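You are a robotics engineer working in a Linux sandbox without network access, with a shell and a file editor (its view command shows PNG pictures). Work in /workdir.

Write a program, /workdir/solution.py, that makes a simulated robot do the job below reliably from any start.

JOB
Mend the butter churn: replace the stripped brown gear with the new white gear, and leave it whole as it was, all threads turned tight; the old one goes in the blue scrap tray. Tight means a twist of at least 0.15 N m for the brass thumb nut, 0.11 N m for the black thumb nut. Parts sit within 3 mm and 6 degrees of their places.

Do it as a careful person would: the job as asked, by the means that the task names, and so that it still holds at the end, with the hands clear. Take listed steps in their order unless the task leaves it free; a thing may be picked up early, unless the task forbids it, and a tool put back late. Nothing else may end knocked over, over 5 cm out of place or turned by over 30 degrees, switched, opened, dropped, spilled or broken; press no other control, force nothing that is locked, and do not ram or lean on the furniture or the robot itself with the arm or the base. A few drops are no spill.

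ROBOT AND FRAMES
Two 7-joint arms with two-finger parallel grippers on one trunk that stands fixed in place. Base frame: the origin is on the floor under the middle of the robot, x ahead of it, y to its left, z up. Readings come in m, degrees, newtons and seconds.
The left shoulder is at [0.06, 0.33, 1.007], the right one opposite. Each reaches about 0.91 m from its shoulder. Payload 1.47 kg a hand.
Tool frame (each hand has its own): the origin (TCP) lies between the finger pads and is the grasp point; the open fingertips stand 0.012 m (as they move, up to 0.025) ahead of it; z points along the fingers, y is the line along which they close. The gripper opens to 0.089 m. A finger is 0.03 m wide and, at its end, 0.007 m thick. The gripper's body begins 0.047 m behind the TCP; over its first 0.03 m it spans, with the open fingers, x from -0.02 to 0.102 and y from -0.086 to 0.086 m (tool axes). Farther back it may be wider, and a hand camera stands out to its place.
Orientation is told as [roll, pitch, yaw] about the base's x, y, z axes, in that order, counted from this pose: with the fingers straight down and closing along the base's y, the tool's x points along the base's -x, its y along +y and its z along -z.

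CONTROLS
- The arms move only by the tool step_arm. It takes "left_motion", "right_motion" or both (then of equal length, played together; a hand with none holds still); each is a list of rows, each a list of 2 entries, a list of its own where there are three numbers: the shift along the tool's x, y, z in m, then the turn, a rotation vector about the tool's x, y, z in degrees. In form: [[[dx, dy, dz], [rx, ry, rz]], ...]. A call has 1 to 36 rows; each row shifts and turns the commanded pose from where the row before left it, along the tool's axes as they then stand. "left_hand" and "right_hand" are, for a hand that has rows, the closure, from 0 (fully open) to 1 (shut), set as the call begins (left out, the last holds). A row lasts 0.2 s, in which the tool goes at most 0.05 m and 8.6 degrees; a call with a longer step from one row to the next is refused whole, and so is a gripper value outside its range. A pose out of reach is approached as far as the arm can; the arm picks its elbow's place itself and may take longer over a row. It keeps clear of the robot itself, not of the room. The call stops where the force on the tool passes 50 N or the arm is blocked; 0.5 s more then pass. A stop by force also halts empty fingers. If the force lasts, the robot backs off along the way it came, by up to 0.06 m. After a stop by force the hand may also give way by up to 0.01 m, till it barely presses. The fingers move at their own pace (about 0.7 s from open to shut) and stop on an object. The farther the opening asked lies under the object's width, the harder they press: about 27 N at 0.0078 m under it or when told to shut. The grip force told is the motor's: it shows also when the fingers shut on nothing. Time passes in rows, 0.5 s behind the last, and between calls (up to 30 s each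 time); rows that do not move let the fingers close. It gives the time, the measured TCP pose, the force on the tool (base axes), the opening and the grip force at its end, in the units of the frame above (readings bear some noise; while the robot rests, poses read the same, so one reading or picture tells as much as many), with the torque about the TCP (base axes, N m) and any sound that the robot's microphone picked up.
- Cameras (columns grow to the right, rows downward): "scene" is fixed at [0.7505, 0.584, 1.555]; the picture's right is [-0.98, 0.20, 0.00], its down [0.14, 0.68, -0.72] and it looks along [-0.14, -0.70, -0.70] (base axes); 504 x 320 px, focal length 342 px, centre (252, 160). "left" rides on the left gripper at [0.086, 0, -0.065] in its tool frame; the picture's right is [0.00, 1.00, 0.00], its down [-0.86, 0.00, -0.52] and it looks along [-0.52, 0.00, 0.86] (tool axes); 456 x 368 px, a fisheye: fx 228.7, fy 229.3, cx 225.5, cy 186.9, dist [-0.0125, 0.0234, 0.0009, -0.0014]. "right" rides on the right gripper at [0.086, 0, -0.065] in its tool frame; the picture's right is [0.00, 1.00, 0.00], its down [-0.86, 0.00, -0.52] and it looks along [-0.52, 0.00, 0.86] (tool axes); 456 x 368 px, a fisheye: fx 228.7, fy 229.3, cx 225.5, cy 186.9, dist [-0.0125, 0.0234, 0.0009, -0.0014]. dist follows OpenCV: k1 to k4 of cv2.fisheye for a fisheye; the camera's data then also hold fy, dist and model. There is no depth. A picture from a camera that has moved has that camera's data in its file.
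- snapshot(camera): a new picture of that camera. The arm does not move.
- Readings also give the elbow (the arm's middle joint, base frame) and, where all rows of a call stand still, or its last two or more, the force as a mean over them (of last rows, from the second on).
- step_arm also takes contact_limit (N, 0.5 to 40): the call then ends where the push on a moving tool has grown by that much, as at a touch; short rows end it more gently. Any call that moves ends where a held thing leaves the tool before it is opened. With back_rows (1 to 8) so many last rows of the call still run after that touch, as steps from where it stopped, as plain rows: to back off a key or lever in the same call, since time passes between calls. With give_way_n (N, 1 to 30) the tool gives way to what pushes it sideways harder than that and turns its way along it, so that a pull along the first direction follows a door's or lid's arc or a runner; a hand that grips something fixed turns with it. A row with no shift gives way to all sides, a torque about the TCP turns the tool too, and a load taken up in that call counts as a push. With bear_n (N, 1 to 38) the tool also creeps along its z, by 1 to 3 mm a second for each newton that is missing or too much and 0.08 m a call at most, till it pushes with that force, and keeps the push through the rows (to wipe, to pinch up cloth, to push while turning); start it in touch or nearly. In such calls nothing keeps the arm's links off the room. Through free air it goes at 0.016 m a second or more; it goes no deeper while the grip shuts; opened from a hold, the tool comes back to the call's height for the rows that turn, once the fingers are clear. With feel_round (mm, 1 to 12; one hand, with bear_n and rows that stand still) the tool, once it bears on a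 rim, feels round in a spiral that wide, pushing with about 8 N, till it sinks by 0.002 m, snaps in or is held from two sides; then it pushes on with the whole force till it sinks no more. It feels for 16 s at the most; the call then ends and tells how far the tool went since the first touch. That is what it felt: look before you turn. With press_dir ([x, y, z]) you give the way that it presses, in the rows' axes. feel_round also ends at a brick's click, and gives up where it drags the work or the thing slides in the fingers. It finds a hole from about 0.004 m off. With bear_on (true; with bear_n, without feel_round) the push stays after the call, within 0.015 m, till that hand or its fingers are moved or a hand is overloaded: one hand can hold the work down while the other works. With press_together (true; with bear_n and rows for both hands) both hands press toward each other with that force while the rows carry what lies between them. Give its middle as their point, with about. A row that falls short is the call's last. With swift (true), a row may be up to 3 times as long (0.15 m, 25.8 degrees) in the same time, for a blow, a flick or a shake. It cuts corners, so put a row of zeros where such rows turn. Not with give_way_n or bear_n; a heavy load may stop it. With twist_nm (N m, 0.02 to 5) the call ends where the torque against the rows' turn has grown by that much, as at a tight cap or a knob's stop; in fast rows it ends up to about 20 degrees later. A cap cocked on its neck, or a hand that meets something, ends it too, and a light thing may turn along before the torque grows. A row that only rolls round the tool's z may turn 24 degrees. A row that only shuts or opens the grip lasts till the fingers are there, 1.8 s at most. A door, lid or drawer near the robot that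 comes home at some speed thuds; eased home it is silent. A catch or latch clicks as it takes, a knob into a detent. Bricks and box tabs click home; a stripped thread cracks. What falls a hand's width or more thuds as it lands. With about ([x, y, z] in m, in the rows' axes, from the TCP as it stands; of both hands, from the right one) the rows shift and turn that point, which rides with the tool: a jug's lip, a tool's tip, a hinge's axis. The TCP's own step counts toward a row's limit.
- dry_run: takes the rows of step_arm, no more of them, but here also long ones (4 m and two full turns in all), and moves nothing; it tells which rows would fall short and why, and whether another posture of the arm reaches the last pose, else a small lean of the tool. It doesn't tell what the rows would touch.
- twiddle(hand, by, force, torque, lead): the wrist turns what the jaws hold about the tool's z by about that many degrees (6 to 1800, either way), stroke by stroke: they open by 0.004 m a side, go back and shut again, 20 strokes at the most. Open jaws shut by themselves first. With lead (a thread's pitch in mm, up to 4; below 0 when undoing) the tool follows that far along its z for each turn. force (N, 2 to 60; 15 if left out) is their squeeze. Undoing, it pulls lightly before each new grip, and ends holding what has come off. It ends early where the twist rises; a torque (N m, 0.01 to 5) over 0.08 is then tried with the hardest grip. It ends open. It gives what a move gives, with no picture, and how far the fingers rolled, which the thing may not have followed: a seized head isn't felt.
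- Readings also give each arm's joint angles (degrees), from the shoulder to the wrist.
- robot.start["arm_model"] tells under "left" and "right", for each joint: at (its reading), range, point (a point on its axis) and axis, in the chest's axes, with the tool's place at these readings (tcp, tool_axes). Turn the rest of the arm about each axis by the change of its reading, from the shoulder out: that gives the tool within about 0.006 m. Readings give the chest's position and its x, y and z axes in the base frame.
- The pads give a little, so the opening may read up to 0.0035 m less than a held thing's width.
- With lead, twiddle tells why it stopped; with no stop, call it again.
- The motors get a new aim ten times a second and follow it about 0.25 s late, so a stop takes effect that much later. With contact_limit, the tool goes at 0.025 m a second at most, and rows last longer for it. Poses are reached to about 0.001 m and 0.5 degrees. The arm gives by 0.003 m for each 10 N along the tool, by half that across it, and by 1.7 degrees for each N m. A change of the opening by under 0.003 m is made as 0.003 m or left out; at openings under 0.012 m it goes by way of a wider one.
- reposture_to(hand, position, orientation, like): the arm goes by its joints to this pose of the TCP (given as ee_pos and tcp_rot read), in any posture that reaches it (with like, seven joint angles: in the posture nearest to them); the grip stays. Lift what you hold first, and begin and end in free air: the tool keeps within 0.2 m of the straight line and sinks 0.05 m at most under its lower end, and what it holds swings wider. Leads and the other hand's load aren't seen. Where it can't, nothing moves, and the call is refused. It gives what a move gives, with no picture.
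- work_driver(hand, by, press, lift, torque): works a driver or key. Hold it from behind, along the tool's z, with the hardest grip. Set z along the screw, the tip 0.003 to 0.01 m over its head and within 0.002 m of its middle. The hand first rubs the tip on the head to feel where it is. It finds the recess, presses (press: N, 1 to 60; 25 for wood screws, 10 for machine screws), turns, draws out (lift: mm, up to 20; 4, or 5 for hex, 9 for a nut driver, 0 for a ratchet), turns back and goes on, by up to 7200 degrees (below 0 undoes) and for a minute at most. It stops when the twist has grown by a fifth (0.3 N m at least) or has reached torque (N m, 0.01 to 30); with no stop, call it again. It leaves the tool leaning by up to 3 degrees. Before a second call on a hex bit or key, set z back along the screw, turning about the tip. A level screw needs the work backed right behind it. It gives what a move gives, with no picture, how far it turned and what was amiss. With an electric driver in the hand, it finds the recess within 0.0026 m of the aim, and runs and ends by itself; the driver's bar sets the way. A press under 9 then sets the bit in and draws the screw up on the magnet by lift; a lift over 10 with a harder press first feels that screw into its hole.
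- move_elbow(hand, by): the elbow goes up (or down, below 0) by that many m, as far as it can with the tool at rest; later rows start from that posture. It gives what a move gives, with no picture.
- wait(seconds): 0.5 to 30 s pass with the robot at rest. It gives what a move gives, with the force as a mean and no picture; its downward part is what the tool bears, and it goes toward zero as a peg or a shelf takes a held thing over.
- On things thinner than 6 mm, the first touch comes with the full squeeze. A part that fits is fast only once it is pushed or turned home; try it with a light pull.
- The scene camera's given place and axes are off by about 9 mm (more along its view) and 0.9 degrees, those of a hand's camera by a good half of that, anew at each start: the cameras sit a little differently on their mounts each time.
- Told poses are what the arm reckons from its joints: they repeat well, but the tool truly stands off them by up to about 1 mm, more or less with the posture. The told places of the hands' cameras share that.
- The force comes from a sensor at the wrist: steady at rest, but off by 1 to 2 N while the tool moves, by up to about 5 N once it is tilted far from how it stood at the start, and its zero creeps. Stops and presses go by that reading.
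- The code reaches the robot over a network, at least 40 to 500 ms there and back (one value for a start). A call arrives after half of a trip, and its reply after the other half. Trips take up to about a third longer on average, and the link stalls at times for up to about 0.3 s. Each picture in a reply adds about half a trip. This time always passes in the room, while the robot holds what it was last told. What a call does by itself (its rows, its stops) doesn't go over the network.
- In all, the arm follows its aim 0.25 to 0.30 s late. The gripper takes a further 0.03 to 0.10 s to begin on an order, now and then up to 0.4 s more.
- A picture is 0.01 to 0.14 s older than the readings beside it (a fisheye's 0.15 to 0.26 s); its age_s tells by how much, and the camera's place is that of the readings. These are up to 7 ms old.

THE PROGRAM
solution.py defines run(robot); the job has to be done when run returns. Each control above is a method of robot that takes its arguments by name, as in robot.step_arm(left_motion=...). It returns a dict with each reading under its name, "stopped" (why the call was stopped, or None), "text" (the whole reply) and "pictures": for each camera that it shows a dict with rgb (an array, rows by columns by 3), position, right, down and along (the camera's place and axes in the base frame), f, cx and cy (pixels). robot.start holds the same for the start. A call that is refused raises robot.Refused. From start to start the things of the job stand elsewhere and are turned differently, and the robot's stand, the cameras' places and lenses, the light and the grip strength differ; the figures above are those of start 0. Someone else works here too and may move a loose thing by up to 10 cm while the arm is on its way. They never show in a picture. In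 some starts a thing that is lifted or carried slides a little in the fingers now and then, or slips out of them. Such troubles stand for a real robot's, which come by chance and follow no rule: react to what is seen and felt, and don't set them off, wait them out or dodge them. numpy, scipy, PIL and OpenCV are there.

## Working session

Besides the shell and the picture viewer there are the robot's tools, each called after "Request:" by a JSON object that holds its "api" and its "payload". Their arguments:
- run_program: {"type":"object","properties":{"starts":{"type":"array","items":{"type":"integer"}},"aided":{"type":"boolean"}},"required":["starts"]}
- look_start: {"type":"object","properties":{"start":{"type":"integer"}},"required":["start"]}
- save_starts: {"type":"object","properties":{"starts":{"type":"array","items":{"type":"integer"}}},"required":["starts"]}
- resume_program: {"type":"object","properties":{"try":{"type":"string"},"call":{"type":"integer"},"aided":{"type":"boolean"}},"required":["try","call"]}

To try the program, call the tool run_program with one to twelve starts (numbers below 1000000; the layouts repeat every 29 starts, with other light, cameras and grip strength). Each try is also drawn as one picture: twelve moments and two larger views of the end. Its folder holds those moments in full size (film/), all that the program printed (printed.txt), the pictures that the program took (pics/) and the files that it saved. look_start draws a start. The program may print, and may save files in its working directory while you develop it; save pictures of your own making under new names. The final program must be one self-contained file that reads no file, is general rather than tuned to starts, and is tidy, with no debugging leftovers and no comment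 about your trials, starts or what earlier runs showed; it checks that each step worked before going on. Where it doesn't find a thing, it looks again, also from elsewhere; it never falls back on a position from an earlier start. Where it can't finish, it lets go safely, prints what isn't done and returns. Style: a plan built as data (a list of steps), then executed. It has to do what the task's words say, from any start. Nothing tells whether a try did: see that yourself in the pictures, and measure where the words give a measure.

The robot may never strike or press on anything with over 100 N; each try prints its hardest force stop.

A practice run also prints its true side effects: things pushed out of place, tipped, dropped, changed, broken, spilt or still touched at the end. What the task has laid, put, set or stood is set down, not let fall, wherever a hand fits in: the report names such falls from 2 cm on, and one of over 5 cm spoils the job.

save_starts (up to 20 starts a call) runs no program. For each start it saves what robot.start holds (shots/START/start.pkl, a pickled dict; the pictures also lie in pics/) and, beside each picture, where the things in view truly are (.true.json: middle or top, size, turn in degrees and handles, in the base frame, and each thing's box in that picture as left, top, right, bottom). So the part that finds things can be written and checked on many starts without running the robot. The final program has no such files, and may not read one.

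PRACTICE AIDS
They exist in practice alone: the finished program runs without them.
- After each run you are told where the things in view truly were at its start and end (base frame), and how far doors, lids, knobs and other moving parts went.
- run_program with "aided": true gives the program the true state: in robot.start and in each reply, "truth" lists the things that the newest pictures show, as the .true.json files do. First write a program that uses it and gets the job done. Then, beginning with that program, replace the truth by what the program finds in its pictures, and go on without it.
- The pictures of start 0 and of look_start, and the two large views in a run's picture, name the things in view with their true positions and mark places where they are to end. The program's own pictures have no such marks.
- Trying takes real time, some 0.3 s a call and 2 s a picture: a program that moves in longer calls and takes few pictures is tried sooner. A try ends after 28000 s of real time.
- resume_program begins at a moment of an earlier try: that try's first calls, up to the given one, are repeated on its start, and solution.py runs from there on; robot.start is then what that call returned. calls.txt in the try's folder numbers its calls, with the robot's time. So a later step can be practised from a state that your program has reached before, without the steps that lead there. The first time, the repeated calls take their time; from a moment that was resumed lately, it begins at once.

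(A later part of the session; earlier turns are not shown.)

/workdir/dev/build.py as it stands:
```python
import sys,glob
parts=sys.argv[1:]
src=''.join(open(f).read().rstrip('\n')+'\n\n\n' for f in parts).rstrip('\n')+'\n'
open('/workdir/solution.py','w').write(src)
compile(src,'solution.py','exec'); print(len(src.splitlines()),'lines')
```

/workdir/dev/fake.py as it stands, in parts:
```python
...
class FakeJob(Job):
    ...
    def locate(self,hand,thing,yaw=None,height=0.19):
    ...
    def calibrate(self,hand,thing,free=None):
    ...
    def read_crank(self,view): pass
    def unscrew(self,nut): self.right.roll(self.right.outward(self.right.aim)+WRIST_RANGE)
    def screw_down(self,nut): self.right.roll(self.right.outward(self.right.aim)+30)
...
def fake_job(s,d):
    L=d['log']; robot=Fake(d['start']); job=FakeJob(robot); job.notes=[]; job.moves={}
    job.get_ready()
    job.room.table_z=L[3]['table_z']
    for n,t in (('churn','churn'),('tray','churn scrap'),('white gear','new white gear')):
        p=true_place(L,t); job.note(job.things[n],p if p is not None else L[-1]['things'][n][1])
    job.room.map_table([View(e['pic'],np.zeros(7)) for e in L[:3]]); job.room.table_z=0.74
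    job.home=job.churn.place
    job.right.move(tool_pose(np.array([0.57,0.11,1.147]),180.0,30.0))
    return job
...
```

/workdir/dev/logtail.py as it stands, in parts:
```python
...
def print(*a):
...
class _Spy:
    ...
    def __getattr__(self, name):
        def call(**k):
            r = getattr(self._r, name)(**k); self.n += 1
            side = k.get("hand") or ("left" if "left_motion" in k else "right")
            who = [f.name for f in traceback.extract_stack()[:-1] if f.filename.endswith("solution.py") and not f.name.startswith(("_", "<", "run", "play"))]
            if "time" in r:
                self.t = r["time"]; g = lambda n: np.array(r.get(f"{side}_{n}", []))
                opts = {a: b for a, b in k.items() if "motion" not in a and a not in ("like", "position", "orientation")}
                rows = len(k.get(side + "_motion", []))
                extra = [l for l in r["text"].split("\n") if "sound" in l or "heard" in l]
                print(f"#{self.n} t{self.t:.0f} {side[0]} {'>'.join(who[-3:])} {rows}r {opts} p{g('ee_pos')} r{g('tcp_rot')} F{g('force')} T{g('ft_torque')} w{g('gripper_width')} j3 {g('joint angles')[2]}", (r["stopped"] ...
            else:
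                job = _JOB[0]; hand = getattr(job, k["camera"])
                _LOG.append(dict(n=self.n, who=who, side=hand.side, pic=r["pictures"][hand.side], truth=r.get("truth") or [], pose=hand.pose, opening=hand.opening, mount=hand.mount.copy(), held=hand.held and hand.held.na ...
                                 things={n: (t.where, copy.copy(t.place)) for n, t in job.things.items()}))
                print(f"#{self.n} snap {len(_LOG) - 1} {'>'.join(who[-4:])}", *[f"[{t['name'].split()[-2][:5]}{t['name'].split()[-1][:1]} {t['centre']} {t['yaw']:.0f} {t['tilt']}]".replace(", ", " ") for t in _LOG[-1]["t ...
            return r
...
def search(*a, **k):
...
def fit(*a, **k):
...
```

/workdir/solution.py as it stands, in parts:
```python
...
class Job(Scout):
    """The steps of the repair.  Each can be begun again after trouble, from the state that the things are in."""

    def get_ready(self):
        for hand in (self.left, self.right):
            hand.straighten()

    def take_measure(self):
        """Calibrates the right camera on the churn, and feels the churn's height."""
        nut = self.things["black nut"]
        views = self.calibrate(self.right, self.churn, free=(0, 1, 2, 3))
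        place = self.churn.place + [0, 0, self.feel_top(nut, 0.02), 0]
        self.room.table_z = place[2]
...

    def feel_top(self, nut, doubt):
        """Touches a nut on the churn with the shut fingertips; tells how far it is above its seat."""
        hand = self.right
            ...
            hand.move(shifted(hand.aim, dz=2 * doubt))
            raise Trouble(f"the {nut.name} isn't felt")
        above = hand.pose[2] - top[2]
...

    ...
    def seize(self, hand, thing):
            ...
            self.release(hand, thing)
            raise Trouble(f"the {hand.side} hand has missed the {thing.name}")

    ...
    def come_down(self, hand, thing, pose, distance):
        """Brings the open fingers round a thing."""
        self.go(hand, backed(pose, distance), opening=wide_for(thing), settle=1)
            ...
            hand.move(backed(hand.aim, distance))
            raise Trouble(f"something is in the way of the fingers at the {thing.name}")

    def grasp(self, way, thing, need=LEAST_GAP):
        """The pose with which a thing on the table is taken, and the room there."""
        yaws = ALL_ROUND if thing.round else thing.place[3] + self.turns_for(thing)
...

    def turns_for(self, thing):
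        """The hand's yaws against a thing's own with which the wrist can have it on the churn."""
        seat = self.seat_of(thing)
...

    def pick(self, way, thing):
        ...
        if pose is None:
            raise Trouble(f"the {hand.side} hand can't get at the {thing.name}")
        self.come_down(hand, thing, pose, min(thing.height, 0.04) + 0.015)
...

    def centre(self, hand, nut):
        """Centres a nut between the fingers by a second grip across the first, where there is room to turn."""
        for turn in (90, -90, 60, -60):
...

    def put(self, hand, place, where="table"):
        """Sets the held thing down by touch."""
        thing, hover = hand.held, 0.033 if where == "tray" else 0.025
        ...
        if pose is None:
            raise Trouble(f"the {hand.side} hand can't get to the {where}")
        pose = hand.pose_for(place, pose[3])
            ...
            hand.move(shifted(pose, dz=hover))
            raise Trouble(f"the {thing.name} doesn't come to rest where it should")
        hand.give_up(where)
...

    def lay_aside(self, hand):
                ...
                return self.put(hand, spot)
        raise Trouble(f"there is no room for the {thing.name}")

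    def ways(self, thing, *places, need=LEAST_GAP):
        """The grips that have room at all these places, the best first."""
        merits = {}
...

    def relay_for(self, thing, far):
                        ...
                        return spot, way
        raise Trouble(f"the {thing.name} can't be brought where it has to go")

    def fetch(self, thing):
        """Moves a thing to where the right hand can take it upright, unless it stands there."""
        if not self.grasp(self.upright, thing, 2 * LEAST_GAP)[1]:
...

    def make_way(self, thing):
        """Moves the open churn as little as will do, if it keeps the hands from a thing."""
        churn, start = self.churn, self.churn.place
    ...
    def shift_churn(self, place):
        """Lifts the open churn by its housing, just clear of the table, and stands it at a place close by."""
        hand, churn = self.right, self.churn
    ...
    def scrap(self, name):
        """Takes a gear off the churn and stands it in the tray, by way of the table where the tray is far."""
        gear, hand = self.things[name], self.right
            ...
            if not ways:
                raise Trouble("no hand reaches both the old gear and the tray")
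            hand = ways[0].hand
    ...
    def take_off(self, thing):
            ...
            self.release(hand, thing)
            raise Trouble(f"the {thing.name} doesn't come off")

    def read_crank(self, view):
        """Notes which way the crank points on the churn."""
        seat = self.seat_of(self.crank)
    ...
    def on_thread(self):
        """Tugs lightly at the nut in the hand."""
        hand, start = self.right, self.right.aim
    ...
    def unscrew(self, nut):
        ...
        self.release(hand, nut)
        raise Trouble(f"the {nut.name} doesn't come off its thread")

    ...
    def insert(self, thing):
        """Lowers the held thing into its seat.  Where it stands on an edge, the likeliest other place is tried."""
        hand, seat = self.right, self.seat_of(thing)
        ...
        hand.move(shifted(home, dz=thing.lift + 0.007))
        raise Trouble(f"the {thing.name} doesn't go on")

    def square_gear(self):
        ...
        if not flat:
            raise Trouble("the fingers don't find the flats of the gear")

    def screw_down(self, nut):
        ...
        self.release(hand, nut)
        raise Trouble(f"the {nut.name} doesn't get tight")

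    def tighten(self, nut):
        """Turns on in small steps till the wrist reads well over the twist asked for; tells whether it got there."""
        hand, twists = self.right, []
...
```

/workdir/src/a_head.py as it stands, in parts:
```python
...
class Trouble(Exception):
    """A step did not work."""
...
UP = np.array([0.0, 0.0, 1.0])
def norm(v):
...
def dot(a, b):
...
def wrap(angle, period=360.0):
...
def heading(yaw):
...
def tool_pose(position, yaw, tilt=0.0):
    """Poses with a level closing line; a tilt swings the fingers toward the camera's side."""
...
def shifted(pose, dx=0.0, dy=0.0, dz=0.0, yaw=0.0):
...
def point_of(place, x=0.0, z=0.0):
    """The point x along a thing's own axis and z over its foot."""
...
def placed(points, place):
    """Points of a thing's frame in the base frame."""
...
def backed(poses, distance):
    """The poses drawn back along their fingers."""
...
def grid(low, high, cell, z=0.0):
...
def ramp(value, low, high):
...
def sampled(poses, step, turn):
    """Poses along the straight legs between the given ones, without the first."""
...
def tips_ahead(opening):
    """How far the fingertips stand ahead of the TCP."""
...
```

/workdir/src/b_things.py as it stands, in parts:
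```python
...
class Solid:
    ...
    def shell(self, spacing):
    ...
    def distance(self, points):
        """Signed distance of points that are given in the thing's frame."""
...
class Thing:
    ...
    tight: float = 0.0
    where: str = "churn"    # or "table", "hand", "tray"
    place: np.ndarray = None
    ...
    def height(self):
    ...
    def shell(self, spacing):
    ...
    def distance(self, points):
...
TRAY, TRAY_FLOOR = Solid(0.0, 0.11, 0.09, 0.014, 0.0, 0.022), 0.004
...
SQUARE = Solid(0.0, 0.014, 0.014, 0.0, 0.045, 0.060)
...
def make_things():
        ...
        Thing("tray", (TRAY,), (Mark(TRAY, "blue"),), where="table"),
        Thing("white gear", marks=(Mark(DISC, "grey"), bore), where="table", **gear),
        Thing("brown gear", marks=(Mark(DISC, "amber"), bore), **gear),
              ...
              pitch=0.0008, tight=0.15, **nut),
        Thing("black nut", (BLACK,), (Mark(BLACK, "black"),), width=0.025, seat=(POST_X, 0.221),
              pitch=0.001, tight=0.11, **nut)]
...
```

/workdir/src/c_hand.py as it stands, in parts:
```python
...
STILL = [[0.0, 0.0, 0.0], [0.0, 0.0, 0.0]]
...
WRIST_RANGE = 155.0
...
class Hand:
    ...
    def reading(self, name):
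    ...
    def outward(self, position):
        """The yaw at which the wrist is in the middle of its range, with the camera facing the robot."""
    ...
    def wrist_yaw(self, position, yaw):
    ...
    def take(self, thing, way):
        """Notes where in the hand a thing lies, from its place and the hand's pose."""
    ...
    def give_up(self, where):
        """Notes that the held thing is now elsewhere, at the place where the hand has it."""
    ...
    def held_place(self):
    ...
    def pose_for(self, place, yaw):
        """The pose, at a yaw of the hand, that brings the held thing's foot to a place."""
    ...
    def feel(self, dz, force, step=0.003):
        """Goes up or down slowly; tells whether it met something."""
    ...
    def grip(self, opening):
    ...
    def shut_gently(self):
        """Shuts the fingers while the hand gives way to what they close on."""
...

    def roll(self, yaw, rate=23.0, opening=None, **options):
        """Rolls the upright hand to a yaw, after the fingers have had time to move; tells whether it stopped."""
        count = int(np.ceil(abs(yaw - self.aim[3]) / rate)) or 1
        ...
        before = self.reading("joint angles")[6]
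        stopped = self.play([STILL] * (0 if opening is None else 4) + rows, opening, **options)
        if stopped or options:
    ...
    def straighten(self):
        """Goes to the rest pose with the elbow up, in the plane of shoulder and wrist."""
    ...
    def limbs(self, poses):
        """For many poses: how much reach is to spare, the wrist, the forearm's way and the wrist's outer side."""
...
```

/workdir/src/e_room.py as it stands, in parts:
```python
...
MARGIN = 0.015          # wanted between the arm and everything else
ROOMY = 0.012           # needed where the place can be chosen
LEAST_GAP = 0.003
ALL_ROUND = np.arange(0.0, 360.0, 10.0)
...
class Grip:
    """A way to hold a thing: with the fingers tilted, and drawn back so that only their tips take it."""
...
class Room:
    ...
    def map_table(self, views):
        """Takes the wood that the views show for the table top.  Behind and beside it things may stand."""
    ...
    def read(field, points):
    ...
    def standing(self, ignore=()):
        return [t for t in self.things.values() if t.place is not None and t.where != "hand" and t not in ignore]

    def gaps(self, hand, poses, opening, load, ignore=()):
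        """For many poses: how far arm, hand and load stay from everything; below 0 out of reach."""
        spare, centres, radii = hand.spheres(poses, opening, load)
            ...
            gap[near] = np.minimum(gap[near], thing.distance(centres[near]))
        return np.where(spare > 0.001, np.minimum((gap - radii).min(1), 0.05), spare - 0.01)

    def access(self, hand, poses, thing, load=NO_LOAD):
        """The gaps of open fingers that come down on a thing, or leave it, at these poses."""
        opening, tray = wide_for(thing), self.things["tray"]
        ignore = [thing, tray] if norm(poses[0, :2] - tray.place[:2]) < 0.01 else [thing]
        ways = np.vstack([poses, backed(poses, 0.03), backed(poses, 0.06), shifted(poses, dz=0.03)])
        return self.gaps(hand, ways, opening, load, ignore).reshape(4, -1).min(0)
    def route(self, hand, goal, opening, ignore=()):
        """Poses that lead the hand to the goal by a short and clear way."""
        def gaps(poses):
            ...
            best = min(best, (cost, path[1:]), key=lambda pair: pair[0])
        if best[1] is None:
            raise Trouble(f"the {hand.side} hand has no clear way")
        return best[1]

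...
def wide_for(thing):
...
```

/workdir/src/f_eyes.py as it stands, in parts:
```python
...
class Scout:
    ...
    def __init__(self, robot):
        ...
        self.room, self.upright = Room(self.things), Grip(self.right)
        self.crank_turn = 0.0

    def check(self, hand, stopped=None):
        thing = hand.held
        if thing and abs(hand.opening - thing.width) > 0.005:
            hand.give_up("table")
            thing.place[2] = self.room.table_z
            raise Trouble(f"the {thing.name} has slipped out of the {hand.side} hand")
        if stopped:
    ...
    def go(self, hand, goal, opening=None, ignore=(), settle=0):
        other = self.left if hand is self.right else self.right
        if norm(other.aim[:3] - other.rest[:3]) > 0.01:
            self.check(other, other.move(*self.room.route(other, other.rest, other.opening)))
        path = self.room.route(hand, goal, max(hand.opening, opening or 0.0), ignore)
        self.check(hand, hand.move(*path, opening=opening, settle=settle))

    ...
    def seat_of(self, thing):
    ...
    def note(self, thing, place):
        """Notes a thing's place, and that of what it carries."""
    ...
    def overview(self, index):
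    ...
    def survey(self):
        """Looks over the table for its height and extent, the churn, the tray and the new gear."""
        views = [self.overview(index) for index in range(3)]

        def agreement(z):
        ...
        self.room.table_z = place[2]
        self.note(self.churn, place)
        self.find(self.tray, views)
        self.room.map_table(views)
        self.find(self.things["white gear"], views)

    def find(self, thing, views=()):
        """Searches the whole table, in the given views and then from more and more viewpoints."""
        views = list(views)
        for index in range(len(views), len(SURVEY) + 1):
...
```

```bash
cd /workdir && cp -r src /tmp/src_028 && python3 - <<'EOF'
import re
def sub(path, old, new, count=1):
    s=open(path).read(); assert old in s, (path, old); open(path,'w').write(s.replace(old,new,count))
# room
sub('src/e_room.py','''        return [t for t in self.things.values() if t.place is not None and t.where != "hand" and t not in ignore]
''','''        return [thing for thing in self.things.values()
                if thing.place is not None and thing.where not in ("hand", "lost") and thing not in ignore]
''')
sub('src/e_room.py','''"""For many poses: how far arm, hand and load stay from everything; below 0 out of reach."""''','''"""For many poses: how far arm, hand and load stay from everything, and from the end of the reach."""''')
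sub('src/e_room.py','''        return np.where(spare > 0.001, np.minimum((gap - radii).min(1), 0.05), spare - 0.01)
''','''        return np.minimum(np.minimum((gap - radii).min(1), 3 * spare), 0.05)
''')
sub('src/e_room.py','''        ignore = [thing, tray] if norm(poses[0, :2] - tray.place[:2]) < 0.01 else [thing]
''','''        ignore = [thing, tray] if norm(poses[0, :2] - tray.place[:2]) < 0.02 else [thing]
''')
sub('src/e_room.py','''"""Poses that lead the hand to the goal by a short and clear way."""''','''"""Poses that lead the hand to the goal by a short and clear way, or None."""''')
sub('src/e_room.py','''        if best[1] is None:
            raise Trouble(f"the {hand.side} hand has no clear way")
''','')
# hand
sub('src/c_hand.py','''    def roll(self, yaw, rate=23.0, opening=None, **options):
        """Rolls the upright hand to a yaw, after the fingers have had time to move; tells whether it stopped."""''','''    def roll(self, yaw, rate=23.0, settle=0, **options):
        """Rolls the upright hand to a yaw; tells whether it was stopped."""''')
sub('src/c_hand.py','''self.play([STILL] * (0 if opening is None else 4) + rows, opening, **options)''','''self.play(rows + [STILL] * settle, **options)''')
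sub('src/b_things.py','''# or "table", "hand", "tray"''','''# or "table", "hand", "tray", "lost"''')
# eyes
sub('src/f_eyes.py','''        self.crank_turn = 0.0

    def check(self, hand, stopped=None):
        thing = hand.held
        if thing and abs(hand.opening - thing.width) > 0.005:
            hand.give_up("table")
            thing.place[2] = self.room.table_z
            raise''','''        self.crank_turn, self.overviews = 0.0, []

    def check(self, hand, stopped=None):
        """Makes sure that a move went through and that the hand still has its load."""
        thing = hand.held
        if thing and abs(hand.opening - thing.width) > 0.005:
            hand.give_up("lost")
            hand.grip(wide_for(thing))
            hand.feel(0.03, 5, step=0.005)
            raise''')
sub('src/f_eyes.py','''        if norm(other.aim[:3] - other.rest[:3]) > 0.01:
            self.check(other, other.move(*self.room.route(other, other.rest, other.opening)))
        path = self.room.route(hand, goal, max(hand.opening, opening or 0.0), ignore)
''','''        if goal is not hand.rest and norm(other.aim[:3] - other.rest[:3]) > 0.01:
            self.go(other, other.rest)
        path = self.room.route(hand, goal, max(hand.opening, opening or 0.0), ignore)
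        if path is None:
            raise Trouble(f"the {hand.side} hand has no clear way")
''')
sub('src/f_eyes.py','''        views = [self.overview(index) for index in range(3)]
''','''        views = self.overviews = [self.overview(index) for index in range(3)]
''')
sub('src/f_eyes.py','''        self.note(self.churn, place)
        self.find(self.tray, views)
        self.room.map_table(views)
        self.find(self.things["white gear"], views)
''','''        self.note(self.churn, place)
        self.read_table()

    def read_table(self):
        self.find(self.tray, self.overviews)
        self.room.map_table(self.overviews)
        self.find(self.things["white gear"], self.overviews)
''')
EOF
cat > src/g_job.py <<'EOF'
# ---------------------------------------------------------------- handling things on the table

TILTS = (0.0, 8.0, 16.0, 24.0, 31.0, 38.0, 45.0)
NEEDS = (ROOMY + 0.008, ROOMY, 2 * LEAST_GAP)       # room round a free spot, from the wished to the least


class Handler(Scout):
    """Picks things up and sets them down."""

    def seize(self, hand, thing):
        if "churn" in (thing.name, thing.where):
            hand.shut_gently()
        else:
            hand.grip(0.0)
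        if abs(hand.opening - thing.width) > 0.003:
            self.release(hand, thing)
            raise Trouble(f"the {hand.side} hand has missed the {thing.name}")

    def release(self, hand, thing, back=0.03):
        hand.grip(wide_for(thing))
        self.check(hand, hand.move(backed(hand.aim, back)))

    def come_down(self, hand, thing, pose, distance):
        """Brings the open fingers round a thing."""
        self.go(hand, backed(pose, distance), opening=wide_for(thing), settle=1)
        if hand.move(pose, step=0.005, contact_limit=5, settle=1):
            hand.move(backed(hand.aim, distance))
            raise Trouble(f"something is in the way of the fingers at the {thing.name}")

    def grasp(self, way, thing, need=LEAST_GAP):
        """The pose with which a thing on the table is taken, and the room there."""
        yaws = ALL_ROUND if thing.round else thing.place[3] + self.turns_for(thing)
        return self.room.grasp(way, thing, thing.place, need, yaws)

    def turns_for(self, thing):
        """The hand's yaws against a thing's own with which the wrist can have it on the churn."""
        seat = self.seat_of(thing)
        return np.array([turn for turn in (0.0, 180.0)
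                         if abs(wrap(seat[3] + turn - self.right.outward(seat))) <= WRIST_RANGE + 8])

    def pick(self, way, thing):
        hand = way.hand
        if not hand.calibrated:
            self.calibrate(hand, self.tray)
        pose, _ = self.grasp(way, thing)
        self.locate(hand, thing, None if pose is None else pose[3], 0.16)
        pose, _ = self.grasp(way, thing)
        if pose is None:
            raise Trouble(f"the {hand.side} hand can't get at the {thing.name}")
        self.come_down(hand, thing, pose, min(thing.height, 0.04) + 0.015)
        self.seize(hand, thing)
        if thing.pitch and not way.tilt:
            self.centre(hand, thing)
        hand.take(thing, way)
        hand.hold[1] = 0.0
        self.check(hand, hand.move(shifted(hand.aim, dz=0.025), step=0.0125))

    def centre(self, hand, nut):
        """Centres a nut between the fingers by a second grip across the first, where there is room to turn."""
        for turn in (90, -90, 60, -60):
            goal = shifted(hand.aim, yaw=turn)
            if self.room.access(hand, sampled([hand.aim, goal], 1.0, 10.0), nut).min() > 2 * LEAST_GAP:
                hand.grip(nut.width + 0.012)
                hand.roll(goal[3])
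                self.seize(hand, nut)
                nut.place[:2] = hand.pose[:2]
                return

    def hover_over(self, hand, place, need=LEAST_GAP):
        """The pose that has the held thing a little over a place, if there is room and a way there."""
        pose, _ = self.room.grasp(hand.way, hand.held, place, need)
        if pose is None:
            return None
        pose = hand.pose_for(place + [0.0, 0.0, 0.03, 0.0], pose[3])
        return pose if self.room.route(hand, pose, hand.opening) else None

    def put(self, hand, place, where="table"):
        """Sets the held thing down by touch."""
        thing, pose = hand.held, self.hover_over(hand, place)
        if pose is None:
            raise Trouble(f"the {hand.side} hand can't get to the {where}")
        self.go(hand, pose)
        touched = hand.feel(-0.038, 3, step=0.004)
        self.check(hand)
        if not touched or hand.held_place[2] > place[2] + 0.009:
            hand.move(pose)
            raise Trouble(f"the {thing.name} doesn't come to rest where it should")
        hand.give_up(where)
        thing.place[2] = place[2]
        self.release(hand, thing, min(thing.height, 0.04) + 0.015)

    def lay_aside(self, hand, near, *ways):
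        """Sets what the hand holds on a free spot, from where its own grip and these others can take it again."""
        thing = hand.held
        spots = self.room.spots(self.right if ways else hand, thing, near)[:240:1 + bool(ways)]
        for need, spot in product(NEEDS, spots):
            if all(self.room.grasp(way, thing, spot, need)[1] for way in (hand.way, *ways)):
                if self.hover_over(hand, spot, need) is not None:
                    return self.put(hand, spot)
        raise Trouble(f"there is no room for the {thing.name}")

    def ways(self, thing, *places, need=LEAST_GAP):
        """The grips that have room at all these places, the best first."""
        merits, backs = {}, (0.0, 0.012) if thing.tall else (0.0,)
        for hand, tilt, back in product((self.right, self.left), TILTS, backs):
            way = Grip(hand, tilt, back)
            room = min(self.room.grasp(way, thing, place, need)[1] for place in places)
            if room:
                merits[way] = 1000 * room - 0.3 * tilt - 600 * back - 4 * (not hand.calibrated)
        return sorted(merits, key=merits.get, reverse=True)

    def relay_for(self, thing, far):
        """A grip that reaches both a far place and a spot where the upright right hand can have a thing."""
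        ways, spots = self.ways(thing, far)[:5], self.room.spots(self.right, thing, far)[:240:2]
        for need, spot in product(NEEDS, spots if ways else []):
            if self.room.grasp(self.upright, thing, spot, need)[1]:
                for way in ways:
                    if self.room.grasp(way, thing, spot, need)[1]:
                        return way
        raise Trouble(f"the {thing.name} can't be brought where it has to go")

    def fetch(self, thing):
        """Moves a thing to where the right hand can take it upright, unless it stands there."""
        if not self.grasp(self.upright, thing, 2 * LEAST_GAP)[1]:
            start, way = thing.place, self.relay_for(thing, thing.place)
            self.pick(way, thing)
            self.lay_aside(way.hand, start, self.upright)


# ---------------------------------------------------------------- the job

CHURN_MOVES = sorted(product((0.0, -0.04), (0.0, -0.05, 0.05), (0.0,), (0.0, -30.0, 30.0, -55.0, 55.0)),
                     key=lambda move: norm(move[:2]) + abs(move[3]) / 800)
THREAD_TURNS = 6.0      # from a nut's first catch to its seat
STROKE_RATE = 9.5       # degrees a row; slow enough for the hand to give way, so that the churn stands still


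class Job(Handler):
    """The steps of the repair.  Each can be begun again after trouble, from the state that the things are in."""

    def __init__(self, robot):
        super().__init__(robot)
        self.churn_home, self.crank_home = None, 0.0

    def get_ready(self):
        for hand in (self.left, self.right):
            hand.straighten()

    def take_measure(self):
        """Calibrates the right camera on the churn, and feels the churn's height."""
        views = self.calibrate(self.right, self.churn, free=(0, 1, 2, 3))
        place = self.churn.place + [0, 0, self.feel_top(self.things["black nut"], 0.02), 0]
        self.room.table_z = place[2]
        self.note(self.churn, fit(views, self.marks(self.churn), place, spans=(3, 1.5, 1.5), calibrate=True)[0])
        self.read_table()
        self.read_crank(views[0])
        self.crank_home = self.crank_turn

    def feel_top(self, nut, doubt=0.012):
        """Touches a nut on the churn with the shut fingertips; tells how far it is above its seat."""
        hand = self.right
        top = point_of(self.seat_of(nut), z=nut.height + tips_ahead(0.0))
        pose = tool_pose(top + doubt * UP, hand.wrist_yaw(top, hand.aim[3]))
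        self.go(hand, pose, opening=0.0, ignore=[nut], settle=1)
        touched = hand.feel(-2 * doubt, 2.5, step=0.0015)
        above = hand.pose[2] - top[2]
        hand.move(pose)
        if not touched:
            raise Trouble(f"the {nut.name} isn't felt")
        return above

    def read_crank(self, view):
        """Notes which way the crank points on the churn."""
        seat, marks = self.seat_of(self.crank), self.crank.marks
        cells = grid(seat - 0.1, seat + 0.1, 0.002, seat[2])
        _, place = search([view], marks, cells, np.arange(0.0, 360.0, 5.0), norm(cells - seat[:3]) < 0.002)
        place, _ = fit([view], marks, np.r_[seat[:3], place[3]], free=(3,))
        self.crank_turn = wrap(place[3] - self.churn.place[3])
        self.note(self.churn, self.churn.place)

    def seat_pose(self, thing, yaw, above=0.0):
        position = point_of(self.seat_of(thing), z=thing.grip_z + above)
        return tool_pose(position, self.right.wrist_yaw(position, yaw))

    # ------------------------------------------------------------ taking apart

    def remove(self, name):
        thing = self.things[name]
        if thing.where == "churn":
            self.take_off(thing)
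            self.lay_aside(self.right, self.churn.place + [-0.03, -0.17, 0.0, 0.0])

    def scrap(self, name):
        """Takes a gear off the churn and stands it in the tray, by way of the table where the tray is far."""
        gear, hand = self.things[name], self.right
        if gear.where == "churn":
            self.take_off(gear)
            if not self.room.grasp(self.upright, gear, self.tray_floor())[1]:
                self.lay_aside(hand, self.tray.place, self.relay_for(gear, self.tray_floor()))
        if gear.where == "table":
            ways = self.ways(gear, gear.place, self.tray_floor())
            if not ways:
                raise Trouble("no hand reaches both the old gear and the tray")
            hand = ways[0].hand
            self.pick(ways[0], gear)
        if gear.where == "hand":
            self.locate(hand, self.tray, height=0.22)
            self.put(hand, self.tray_floor(), "tray")

    def tray_floor(self):
        return self.tray.place + [0.0, 0.0, TRAY_FLOOR, 0.0]

    def take_off(self, thing):
        hand = self.right
        view = self.locate(hand, self.churn)
        if thing is self.crank:
            self.read_crank(view)
        seat = self.seat_of(thing)
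        above = max(self.feel_top(thing), 0.0) if thing.pitch else 0.0
        yaw = hand.outward(seat) - 65.0 * bool(thing.pitch) if thing.round else seat[3] + self.turns_for(thing)[0]
        self.come_down(hand, thing, self.seat_pose(thing, yaw, above), min(thing.height, 0.035) + 0.004)
        self.seize(hand, thing)
        if thing.pitch:
            self.unscrew(thing, above / thing.pitch)
        thing.place[2] = hand.pose[2] - thing.grip_z
        hand.take(thing, self.upright)
        start = hand.aim
        stuck = hand.feel(seat[2] + thing.lift + 0.007 - thing.place[2], 8, step=0.005)
        self.check(hand)
        if stuck:
            hand.move(start, step=0.005, contact_limit=8)
            hand.give_up("churn")
            self.release(hand, thing)
            raise Trouble(f"the {thing.name} doesn't come off")

    # ------------------------------------------------------------ threads

    def follow(self, nut):
        """Corrects a nut's place along the line on which the fingers have centred on it."""
        pose = self.right.pose
        line = heading(pose[3] + 90.0)
        nut.place[:3] += line * dot(pose[:3] - nut.place[:3], line)

    def regrip(self, nut, yaw, turns):
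        """Takes a new hold of a nut that is so many turns from its seat; tells the wrist's twist without it."""
        hand = self.right
        self.follow(nut)
        nut.place[2] = self.seat_of(nut)[2] + max(turns, 0.0) * nut.pitch
        hand.grip(nut.width + 0.012)
        hand.aim = hand.pose
        hand.move(np.r_[hand.aim[:2], nut.place[2] + nut.grip_z + 0.001, hand.aim[3:]])
        hand.roll(yaw)
        hand.move(tool_pose(point_of(nut.place, z=nut.grip_z + 0.001), yaw), settle=2)
        idle = hand.reading("ft_torque")[2]
        self.seize(hand, nut)
        self.follow(nut)
        return idle

    def on_thread(self):
        """Tugs lightly at the nut in the hand."""
        hand, start = self.right, self.right.aim
        fast = hand.feel(0.005, 3.5, step=0.0007)
        if fast:
            hand.move(start)
        return fast

    def unscrew(self, nut, turns):
        hand = self.right
        middle = hand.outward(hand.aim)
        while turns < 2 * THREAD_TURNS:
            self.regrip(nut, middle - WRIST_RANGE, turns)
            hand.roll(middle + WRIST_RANGE, STROKE_RATE, 3, give_way_n=1)
            turns += WRIST_RANGE / 180
            if turns > THREAD_TURNS - 1.5 and not self.on_thread():
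                return
        self.release(hand, nut)
        raise Trouble(f"the {nut.name} doesn't come off its thread")

    def start_thread(self, nut):
        """Turns the held nut under a light push till its thread has caught."""
        hand = self.right
        middle, start = hand.outward(hand.aim), hand.aim
        for _ in range(3):
            cocked = hand.roll(middle - WRIST_RANGE, STROKE_RATE, 3, give_way_n=1, bear_n=4, twist_nm=0.08)
            self.check(hand)
            if not cocked and self.on_thread():
                return
            hand.roll(middle + WRIST_RANGE, STROKE_RATE, 3, give_way_n=1)
        hand.feel(start[2] + 0.012 - hand.aim[2], 8)
        raise Trouble(f"the {nut.name} doesn't catch its thread")

    def screw_down(self, nut):
        hand, turns = self.right, THREAD_TURNS - WRIST_RANGE / 180
        middle = hand.outward(hand.aim)
        while turns > -4:
            self.regrip(nut, middle + WRIST_RANGE, turns)
            seated = hand.roll(middle - WRIST_RANGE, STROKE_RATE, 3, give_way_n=1, twist_nm=0.08)
            turns -= WRIST_RANGE / 180
            if seated and self.tighten(nut, self.regrip(nut, middle + 60, turns)):
                return
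        self.release(hand, nut)
        raise Trouble(f"the {nut.name} doesn't get tight")

    def tighten(self, nut, idle):
        """Turns on in small steps till the wrist reads well over the twist asked for; tells whether it got there."""
        hand, twists = self.right, [0.0]
        while len(twists) < 20:
            hand.roll(hand.aim[3] - 4, rate=2)
            twists.append(hand.reading("ft_torque")[2] - idle)
            if min(twists[-2:]) >= nut.tight + 0.045 or (len(twists) > 6 and max(twists) < 0.06):
                break
        print("twists", np.array(twists))
        return max(twists) >= nut.tight + 0.02

    # ------------------------------------------------------------ putting together

    def install(self, name):
        thing, hand = self.things[name], self.right
        self.remove(name)
        if thing is self.crank:
            self.square_gear()
        if self.cover.where != "churn":
            self.make_way(thing)
        self.fetch(thing)
        self.pick(self.upright, thing)
        self.insert(thing)
        if thing.pitch:
            self.start_thread(thing)
        hand.give_up("churn")
        if thing.pitch:
            self.screw_down(thing)
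        self.note(self.churn, self.churn.place)
        self.release(hand, thing, min(thing.height, 0.035) + 0.004)
        if thing.pitch:
            above = self.feel_top(thing)
            print("above", above)
            if above > 0.002:
                raise Trouble(f"the {thing.name} is tight before it is down")

    def insert(self, thing):
        """Lowers the held thing into its seat.  Where it stands on an edge, the likeliest other place is tried."""
        def hand_yaw():
            seat = self.seat_of(thing)
            return hand.outward(seat) + WRIST_RANGE * bool(thing.pitch) if thing.round else seat[3] - hand.hold[3]

        hand = self.right
        self.locate(hand, self.churn, hand_yaw() - 110.0 * bool(thing.pitch))
        home = hand.pose_for(self.seat_of(thing), hand.wrist_yaw(self.seat_of(thing), hand_yaw()))
        self.go(hand, shifted(home, dz=thing.lift + 0.007))
        depth, force, play = (thing.lift - 0.0025, 3, 0.0006) if thing.pitch else (0.002, 9, 0.001)
        offsets = grid([-0.004] * 2, [0.0041] * 2, 0.0001)[..., :2]
        belief, offset = np.exp(-0.5 * (norm(offsets) / 0.0012) ** 2), np.zeros(2)
        for _ in range(16 if thing.pitch else 8):
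            self.check(hand, hand.move(shifted(home, *offset, dz=thing.lift + 0.003), settle=2))
            tried = hand.pose[:2] - home[:2]
            hand.feel(-thing.lift - 0.006, force, step=0.002 if thing.pitch else 0.004)
            self.check(hand)
            if hand.pose[2] - home[2] < depth:
                return
            hand.move(shifted(home, *offset, dz=thing.lift + 0.003), step=0.01)
            belief *= 0.05 + ramp(norm(offsets - tried), 0.7 * play, 1.4 * play)
            chance = ndimage.gaussian_filter(belief, 0.6 * play / 0.0001)
            offset = offsets[np.unravel_index(np.argmax(chance), chance.shape)]
        hand.move(shifted(home, dz=thing.lift + 0.007))
        raise Trouble(f"the {thing.name} doesn't go on")

    def square_gear(self):
        """Turns the gear's square so that its flats lie as the crank's will."""
        hand, gear = self.right, self.things["white gear"]
        self.locate(hand, self.churn)
        self.crank_turn = self.crank_home
        seat = self.seat_of(gear)
        yaw = hand.outward(seat) + wrap(self.seat_of(self.crank)[3] - hand.outward(seat), 90.0)
        pose = tool_pose(point_of(seat, z=SQUARE.bottom + 0.002 + tips_ahead(SQUARE.width)), yaw)
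        self.come_down(hand, gear, pose, 0.03)
        if hand.grip(0.0) > SQUARE.width + 0.0015:
            hand.grip(0.032)
            hand.roll(yaw + 40)
            hand.grip(0.0)
            hand.roll(yaw, rate=10)
        flat = abs(hand.opening - SQUARE.width) < 0.0015
        self.release(hand, gear)
        if not flat:
            raise Trouble("the fingers don't find the flats of the gear")

    def check_crank(self):
        self.read_crank(self.locate(self.right, self.churn))
        print("! crank", self.crank_turn, self.crank_home)

    # ------------------------------------------------------------ moving the churn

    def make_way(self, thing):
        """Moves the open churn as little as will do, if it keeps the hands from a thing."""
        churn, start = self.churn, self.churn.place
        if self.grasp(self.upright, thing, 2 * LEAST_GAP)[1] or self.ways(thing, thing.place, need=ROOMY):
            return
        for place in start + CHURN_MOVES[1:]:
            churn.place = place
            helps = self.churn_fits() and self.ways(thing, thing.place, need=ROOMY)
            churn.place = start
            if helps:
                self.churn_home = start if self.churn_home is None else self.churn_home
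                return self.shift_churn(place)

    def churn_fits(self):
        """Whether the churn stands free on the table where it is noted, with its post in reach."""
        points = placed(self.churn.shell(0.01), self.churn.place)
        others = [thing for thing in self.room.standing([self.churn]) if thing.where != "churn"]
        over_post = self.seat_pose(self.things["black nut"], 180.0, 0.025)
        return (self.room.read(self.room.inland, points).min() > 0.01
                and all(other.distance(points).min() > MARGIN for other in others)
                and self.right.limbs(over_post[None])[0][0] > 0)

    def shift_churn(self, place):
        """Lifts the open churn by its housing, just clear of the table, and stands it at a place close by."""
        hand, churn = self.right, self.churn
        self.locate(hand, churn)
        move = np.r_[place[:3] - churn.place[:3], wrap(place[3] - churn.place[3])]
        yaw = hand.outward(place) + wrap(place[3] - move[3] / 2 - hand.outward(place), 180.0) - move[3] / 2
        self.come_down(hand, churn, tool_pose(point_of(churn.place, z=churn.grip_z), yaw), 0.05)
        self.seize(hand, churn)
        start, end = hand.aim, shifted(hand.aim, *move)
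        stopped = hand.move(shifted(start, dz=0.009), shifted(end, dz=0.009), end, step=0.003, turn=3.0)
        self.note(churn, churn.place + (hand.aim - start)[:4] * [1, 1, 0, 1])
        self.release(hand, churn, 0.05)
        self.check(hand, stopped)

    def restore_churn(self):
        if self.churn_home is not None:
            self.shift_churn(self.churn_home)

    # ------------------------------------------------------------ after trouble, and at the end

    def recover(self):
        """Frees the hands and looks for what has slipped out of them."""
        for hand in (self.right, self.left):
            if hand.held:
                self.lay_aside(hand, hand.aim)
        for thing in self.things.values():
            if thing.where == "lost":
                self.retrieve(thing)

    def retrieve(self, thing):
        if norm(thing.place[:2] - self.seat_of(thing)[:2]) < 0.006:
            thing.where = "churn"
            return self.note(self.churn, self.churn.place)
        thing.place[2] = self.room.table_z
        self.locate(self.right, thing)
        thing.where = "table"

    def clear_hands(self):
        for hand in (self.left, self.right):
            self.go(hand, hand.rest)
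EOF
cat > src/h_run.py <<'EOF'
PLAN = [
    ("straighten the arms", Job.get_ready),
    ("survey the table", Job.survey),
    ("measure the churn", Job.take_measure),
    ("take off the black nut", Job.remove, "black nut"),
    ("take off the crank", Job.remove, "crank"),
    ("take off the brass nut", Job.remove, "brass nut"),
    ("take off the cover", Job.remove, "cover"),
    ("put the brown gear in the tray", Job.scrap, "brown gear"),
    ("fit the white gear", Job.install, "white gear"),
    ("stand the churn where it stood", Job.restore_churn),
    ("fit the cover", Job.install, "cover"),
    ("screw on the brass nut", Job.install, "brass nut"),
    ("fit the crank", Job.install, "crank"),
    ("screw on the black nut", Job.install, "black nut"),
    ("point the crank as it was", Job.check_crank),
    ("take the hands away", Job.clear_hands)]
ATTEMPTS = 4


def run(robot):
    job = Job(robot)
    for number, (title, step, *arguments) in enumerate(PLAN):
        for _ in range(ATTEMPTS):
            try:
                job.recover()
                step(job, *arguments)
                break
            except (Trouble, robot.Refused) as trouble:
                print(f"Trouble at '{title}': {trouble}")
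        else:
            print("Not done:", "; ".join(entry[0] for entry in PLAN[number:]))
            return
    print("The churn is mended.")
EOF
sed -i "s/{t\['yaw'\]:.0f} {t\['tilt'\]}/{t.get('yaw', 0):.0f} {t.get('tilt')}/; s/for t in _LOG\[-1\]\[\"truth\"\] if \"centre\" in t\]/for t in _LOG[-1][\"truth\"] if \"centre\" in t and t['name'] in _NAMES.values()]/" dev/logtail.py
python3 - <<'EOF'
s=open('/workdir/dev/fake.py').read()
s=s.replace("def unscrew(self,nut): self","def feel_top(self,nut,doubt=0.012):\n        h=self.right; top=point_of(self.seat_of(nut),z=nut.height+0.025+doubt); self.go(h,tool_pose(top,h.wrist_yaw(top,h.aim[3])),opening=0.0,ignore=[nut]); return 0.0\n    def start_thread(self,nut): pass\n    def unscrew(self,nut,turns): self")
s=s.replace("    job.home=job.churn.place\n","")
open('/workdir/dev/fake.py','w').write(s)
EOF
time bash dev/fakeall.sh
```

```text
! crank 0.0 0.0
! crank 0.0 0.0
! crank 0.0 0.0
! crank 0.0 0.0
! crank 0.0 0.0
! crank 0.0 0.0
! crank 0.0 0.0
! crank 0.0 0.0
! crank 0.0 0.0
! crank 0.0 0.0
! crank 0.0 0.0
! crank 0.0 0.0
! crank 0.0 0.0
! crank 0.0 0.0
! crank 0.0 0.0
! crank 0.0 0.0
! crank 0.0 0.0
! crank 0.0 0.0
! crank 0.0 0.0
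! crank 0.0 0.0
! crank 0.0 0.0
! crank 0.0 0.0
! crank 0.0 0.0
! crank 0.0 0.0
! crank 0.0 0.0
! crank 0.0 0.0
! crank 0.0 0.0
! crank 0.0 0.0
! crank 0.0 0.0
30 L1 ok [brown:l0/30, white:l16/30] rows 960 8s
31 L2 ok [brown:r8/30, white:r45/30] rows 844 7s
32 L3 ok [brown:l16/30, white:r8/13] rows 966 7s
33 L4 ok [brown:l0/30, white:r31/30] rows 969 9s
34 L5 ok [brown:l8/30, white:r31/29] rows 946 10s
35 L6 ok [brown:l38/30, white:l0/30] rows 993 7s
36 L7 ok [brown:l0/30, churn[ 0.  0. 30.], white:r45/18, churn[  0.   0. -30.]] rows 1079 9s
37 L8 ok [brown:l8/30, white:l8/30] rows 974 7s
38 L9 ok [brown:l0/30, white:l16/30] rows 948 8s
39 L10 ok [brown:l16/30, white:l0/30] rows 942 7s
40 L11 ok [brown:l0/30] rows 950 9s
41 L12 ok [brown:l16/30, white:r8/30] rows 968 8s
42 L13 ok [brown:l24/30] rows 922 6s
43 L14 ok [brown:r8/30] rows 775 6s
44 L15 ok [brown:l0/30, white:l0/30] rows 953 8s
45 L16 ok [] rows 772 6s
46 L17 ok [brown:l8/30, churn[-0.04 -0.05  0.  ], white:r45+/19, churn[0.04 0.05 0.  ]] rows 1084 10s
47 L18 ok [brown:l0/30] rows 957 7s
48 L19 ok [brown:l0/30, white:l24/30] rows 956 8s
49 L20 ok [brown:l38/29, white:l31/30] rows 1010 14s
50 L21 ok [brown:r24/30] rows 832 5s
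51 L22 ok [brown:r16/30] rows 793 7s
52 L23 ok [brown:l0/30, white:l31/30] rows 966 7s
53 L24 ok [brown:l0/30, white:l31/30] rows 931 8s
54 L25 ok [brown:l38/30, white:r16/30] rows 945 8s
55 L26 ok [brown:l0/30, white:r16/30] rows 950 8s
56 L27 ok [brown:r16/30] rows 836 7s
57 L28 ok [brown:l8/30, white:r24/30] rows 931 8s
58 L0 ok [brown:r8/30, white:l38/30] rows 945 9s
above 0.0
above 0.0
above 0.0
above 0.0
above 0.0
above 0.0
above 0.0
above 0.0
above 0.0
above 0.0
above 0.0
above 0.0
above 0.0
above 0.0
above 0.0
above 0.0
above 0.0
above 0.0
above 0.0
above 0.0
above 0.0
above 0.0
above 0.0
above 0.0
above 0.0
above 0.0
above 0.0
above 0.0
above 0.0
above 0.0
above 0.0
above 0.0
above 0.0
above 0.0
above 0.0
above 0.0
above 0.0
above 0.0
above 0.0
above 0.0
above 0.0
above 0.0
above 0.0
above 0.0
above 0.0
above 0.0
above 0.0
above 0.0
above 0.0
above 0.0
above 0.0
above 0.0
above 0.0
above 0.0
above 0.0
above 0.0
above 0.0
above 0.0
real	2m1.182s
user	3m47.307s
sys	0m1.933s
```

```bash
cd /workdir && sed -i 's/| tr -d "'"'"'"/| tr -d "'"'"'" | grep -E "^[0-9]+ L|Error|Trace"/' dev/fakeall.sh && cat dev/fakeall.sh && python3 dev/build.py src/*.py dev/logtail.py
```

```text
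export OMP_NUM_THREADS=1 OPENBLAS_NUM_THREADS=1; cd /workdir; (python3 dev/fake.py %0 > /tmp/f0.txt 2>&1 & python3 dev/fake.py %1 > /tmp/f1.txt 2>&1; wait); sort /tmp/f0.txt /tmp/f1.txt | tr -d "'" | grep -E "^[0-9]+ L|Error|Trace"
1467 lines
```

Request:
{"api": "run_program", "payload": {"starts": [60,61,62,63,64,65], "aided": true}}

```text
start 60: the program ran to its end; ended at 961 s after 421 calls; force stops 0; side effects: none; picture: runs/029_start60/film.png
truly, at the start (base frame, m): butter churn middle [0.741, -0.33, 0.855], turned -142.0 degrees; new white gear middle [0.888, -0.11, 0.77], turned -100.0 degrees; gear cover middle [0.71, -0.354, 0.917], turned -142.0 degrees; churn crank middle [0.666, -0.389, 0.963], turned -142.0 degrees; brass thumb nut middle [0.74, -0.331, 0.929], turned -142.0 degrees; black thumb nut middle [0.691, -0.37, 0.969], turned -142.0 degrees; stripped brown gear middle [0.691, -0.37, 0.93], turned -142.0 degrees; churn scrap top [0.644, 0.11, 0.744], turned -56.0 degrees
truly, at the end (base frame, m): butter churn middle [0.74, -0.324, 0.855], turned -137.0 degrees; new white gear middle [0.693, -0.368, 0.93], turned 136.0 degrees; gear cover middle [0.712, -0.352, 0.917], turned -136.0 degrees; churn crank middle [0.672, -0.391, 0.963], turned -134.0 degrees; brass thumb nut middle [0.739, -0.325, 0.929], turned -121.0 degrees; black thumb nut middle [0.693, -0.368, 0.969], turned -34.0 degrees; stripped brown gear middle [0.644, 0.11, 0.774], turned -97.0 degrees; churn scrap top [0.644, 0.11, 0.744], turned -56.0 degrees
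! crank 1.3765974087731934 -0.20438461718268286
The churn is mended.

start 61: the program ran to its end; ended at 666 s after 275 calls; force stops 0; side effects: churn gear is still touched; picture: runs/029_start61/film.png
truly, at the start (base frame, m): butter churn middle [0.603, -0.122, 0.855], turned -67.0 degrees; new white gear middle [0.754, -0.137, 0.77], turned 127.0 degrees; gear cover middle [0.619, -0.159, 0.917], turned -67.0 degrees; churn crank middle [0.641, -0.211, 0.963], turned -67.0 degrees; brass thumb nut middle [0.604, -0.124, 0.929], turned -67.0 degrees; black thumb nut middle [0.628, -0.182, 0.969], turned -67.0 degrees; stripped brown gear middle [0.628, -0.182, 0.93], turned -67.0 degrees; churn scrap top [0.807, 0.214, 0.744], turned -118.0 degrees
truly, at the end (base frame, m): butter churn middle [0.606, -0.127, 0.855], turned -64.0 degrees; new white gear middle [0.732, -0.295, 0.786], turned 158.0 degrees; gear cover middle [0.612, -0.476, 0.745], turned -160.0 degrees; churn crank middle [0.669, -0.377, 0.762], turned -170.0 degrees; black thumb nut middle [0.568, -0.436, 0.748], turned 138.0 degrees; stripped brown gear middle [0.807, 0.212, 0.774], turned -12.0 degrees; churn scrap top [0.807, 0.214, 0.744], turned -118.0 degrees; butter churn leaflet middle [1.008, -0.308, 0.873], turned -86.0 degrees
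Trouble at 'fit the white gear': the white gear doesn't go on
Trouble at 'fit the white gear': the white gear doesn't go on
Trouble at 'fit the white gear': the white gear doesn't come to rest where it should
Trouble at 'fit the white gear': the white gear doesn't come to rest where it should
Not done: fit the white gear; stand the churn where it stood; fit the cover; screw on the brass nut; fit the crank; screw on the black nut; point the crank as it was; take the hands away

start 62: the program ran to its end; ended at 999 s after 424 calls; force stops 0; side effects: none; picture: runs/029_start62/film.png
truly, at the start (base frame, m): butter churn middle [0.669, -0.22, 0.855], turned -89.0 degrees; new white gear middle [0.802, 0.001, 0.77], turned -166.0 degrees; gear cover middle [0.669, -0.26, 0.917], turned -89.0 degrees; churn crank middle [0.669, -0.316, 0.963], turned -89.0 degrees; brass thumb nut middle [0.669, -0.222, 0.929], turned -89.0 degrees; black thumb nut middle [0.669, -0.285, 0.969], turned -89.0 degrees; stripped brown gear middle [0.669, -0.285, 0.93], turned -89.0 degrees; churn scrap top [0.706, 0.305, 0.744], turned -90.0 degrees
truly, at the end (base frame, m): butter churn middle [0.674, -0.217, 0.855], turned -95.0 degrees; new white gear middle [0.669, -0.281, 0.93], turned 175.0 degrees; gear cover middle [0.671, -0.256, 0.917], turned -94.0 degrees; churn crank middle [0.667, -0.313, 0.964], turned -95.0 degrees; brass thumb nut middle [0.674, -0.219, 0.929], turned 38.0 degrees; black thumb nut middle [0.669, -0.281, 0.969], turned -15.0 degrees; stripped brown gear middle [0.707, 0.303, 0.774], turned -83.0 degrees; churn scrap top [0.706, 0.305, 0.744], turned -90.0 degrees
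truly, parts that move: wheelie bin lid turns from 0 (shut) to 110 (open) degrees: -0 at the start, -0 to -0 on the way, -0 at the end
Trouble at 'screw on the brass nut': the right hand was stopped: stopped in row 3 (right hand): the arm was blocked (forearm on something outside); the commanded pose is now the measured one
Trouble at 'screw on the brass nut': the right hand was stopped: stopped in row 3 (right hand): the arm was blocked (forearm on something outside); the commanded pose is now the measured one
Trouble at 'screw on the brass nut': the right hand was stopped: stopped in row 3 (right hand): the arm was blocked; the commanded pose is now the measured one
! crank -0.46683311761864843 -0.08244855964647968
The churn is mended.

start 63: the program ran to its end; ended at 1061 s after 468 calls; force stops 0; side effects: none; picture: runs/029_start63/film.png
truly, at the start (base frame, m): butter churn middle [0.688, -0.193, 0.855], turned -127.0 degrees; new white gear middle [0.849, -0.252, 0.77], turned -127.0 degrees; gear cover middle [0.664, -0.224, 0.917], turned -127.0 degrees; churn crank middle [0.631, -0.27, 0.963], turned -127.0 degrees; brass thumb nut middle [0.687, -0.194, 0.929], turned -127.0 degrees; black thumb nut middle [0.649, -0.244, 0.969], turned -127.0 degrees; stripped brown gear middle [0.649, -0.244, 0.93], turned -127.0 degrees; churn scrap top [0.74, 0.189, 0.744], turned -98.0 degrees
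truly, at the end (base frame, m): butter churn middle [0.687, -0.191, 0.855], turned -127.0 degrees; new white gear middle [0.649, -0.243, 0.93], turned 140.0 degrees; gear cover middle [0.663, -0.223, 0.917], turned -127.0 degrees; churn crank middle [0.629, -0.267, 0.964], turned -130.0 degrees; brass thumb nut middle [0.686, -0.192, 0.929], turned -114.0 degrees; black thumb nut middle [0.648, -0.243, 0.969], turned -18.0 degrees; stripped brown gear middle [0.741, 0.189, 0.774], turned -50.0 degrees; churn scrap top [0.74, 0.189, 0.744], turned -98.0 degrees
truly, parts that move: wheelie bin lid turns from 0 (shut) to 110 (open) degrees: -0 at the start, -0 to -0 on the way, -0 at the end
Trouble at 'take off the cover': the cover has slipped out of the right hand
Trouble at 'fit the cover': the cover has slipped out of the right hand
Trouble at 'fit the cover': the right hand has missed the cover
! crank -1.7422833978151573 -0.1791173090784639
The churn is mended.

start 64: the program ran to its end; ended at 985 s after 381 calls; force stops 0; side effects: none; picture: runs/029_start64/film.png
truly, at the start (base frame, m): butter churn middle [0.699, -0.197, 0.855], turned -87.0 degrees; new white gear middle [0.675, 0.094, 0.77], turned -60.0 degrees; gear cover middle [0.701, -0.236, 0.917], turned -87.0 degrees; churn crank middle [0.704, -0.292, 0.963], turned -87.0 degrees; brass thumb nut middle [0.699, -0.198, 0.929], turned -87.0 degrees; black thumb nut middle [0.703, -0.261, 0.969], turned -87.0 degrees; stripped brown gear middle [0.703, -0.261, 0.93], turned -87.0 degrees; churn scrap top [0.752, 0.402, 0.744], turned -91.0 degrees
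truly, at the end (base frame, m): butter churn middle [0.7, -0.198, 0.855], turned -88.0 degrees; new white gear middle [0.702, -0.262, 0.93], turned -91.0 degrees; gear cover middle [0.701, -0.238, 0.917], turned -88.0 degrees; stripped brown gear middle [0.753, 0.403, 0.774], turned 29.0 degrees; churn scrap top [0.752, 0.402, 0.744], turned -91.0 degrees
truly, parts that move: wheelie bin lid turns from 0 (shut) to 110 (open) degrees: -0 at the start, -0 to -0 on the way, -0 at the end
! crank -1.6087600687204713 -0.2644053735182297
The churn is mended.

start 65: the program ran to its end; ended at 1026 s after 416 calls; force stops 0; side effects: none; picture: runs/029_start65/film.png
truly, at the start (base frame, m): butter churn middle [0.682, -0.209, 0.855], turned -72.0 degrees; new white gear middle [0.868, -0.076, 0.77], turned 40.0 degrees; gear cover middle [0.694, -0.246, 0.917], turned -72.0 degrees; churn crank middle [0.712, -0.3, 0.963], turned -72.0 degrees; brass thumb nut middle [0.682, -0.21, 0.929], turned -72.0 degrees; black thumb nut middle [0.702, -0.27, 0.969], turned -72.0 degrees; stripped brown gear middle [0.702, -0.27, 0.93], turned -72.0 degrees; churn scrap top [0.679, 0.186, 0.744], turned -117.0 degrees
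truly, at the end (base frame, m): butter churn middle [0.68, -0.21, 0.855], turned -74.0 degrees; gear cover middle [0.69, -0.248, 0.917], turned -74.0 degrees; churn crank middle [0.707, -0.302, 0.963], turned -76.0 degrees; brass thumb nut middle [0.68, -0.212, 0.929], turned 2.0 degrees; black thumb nut middle [0.698, -0.272, 0.969], turned 6.0 degrees; stripped brown gear middle [0.678, 0.185, 0.774], turned 44.0 degrees; churn scrap top [0.679, 0.186, 0.744], turned -117.0 degrees
! crank 0.7881911989544506 0.2751039215422111
The churn is mended.
```

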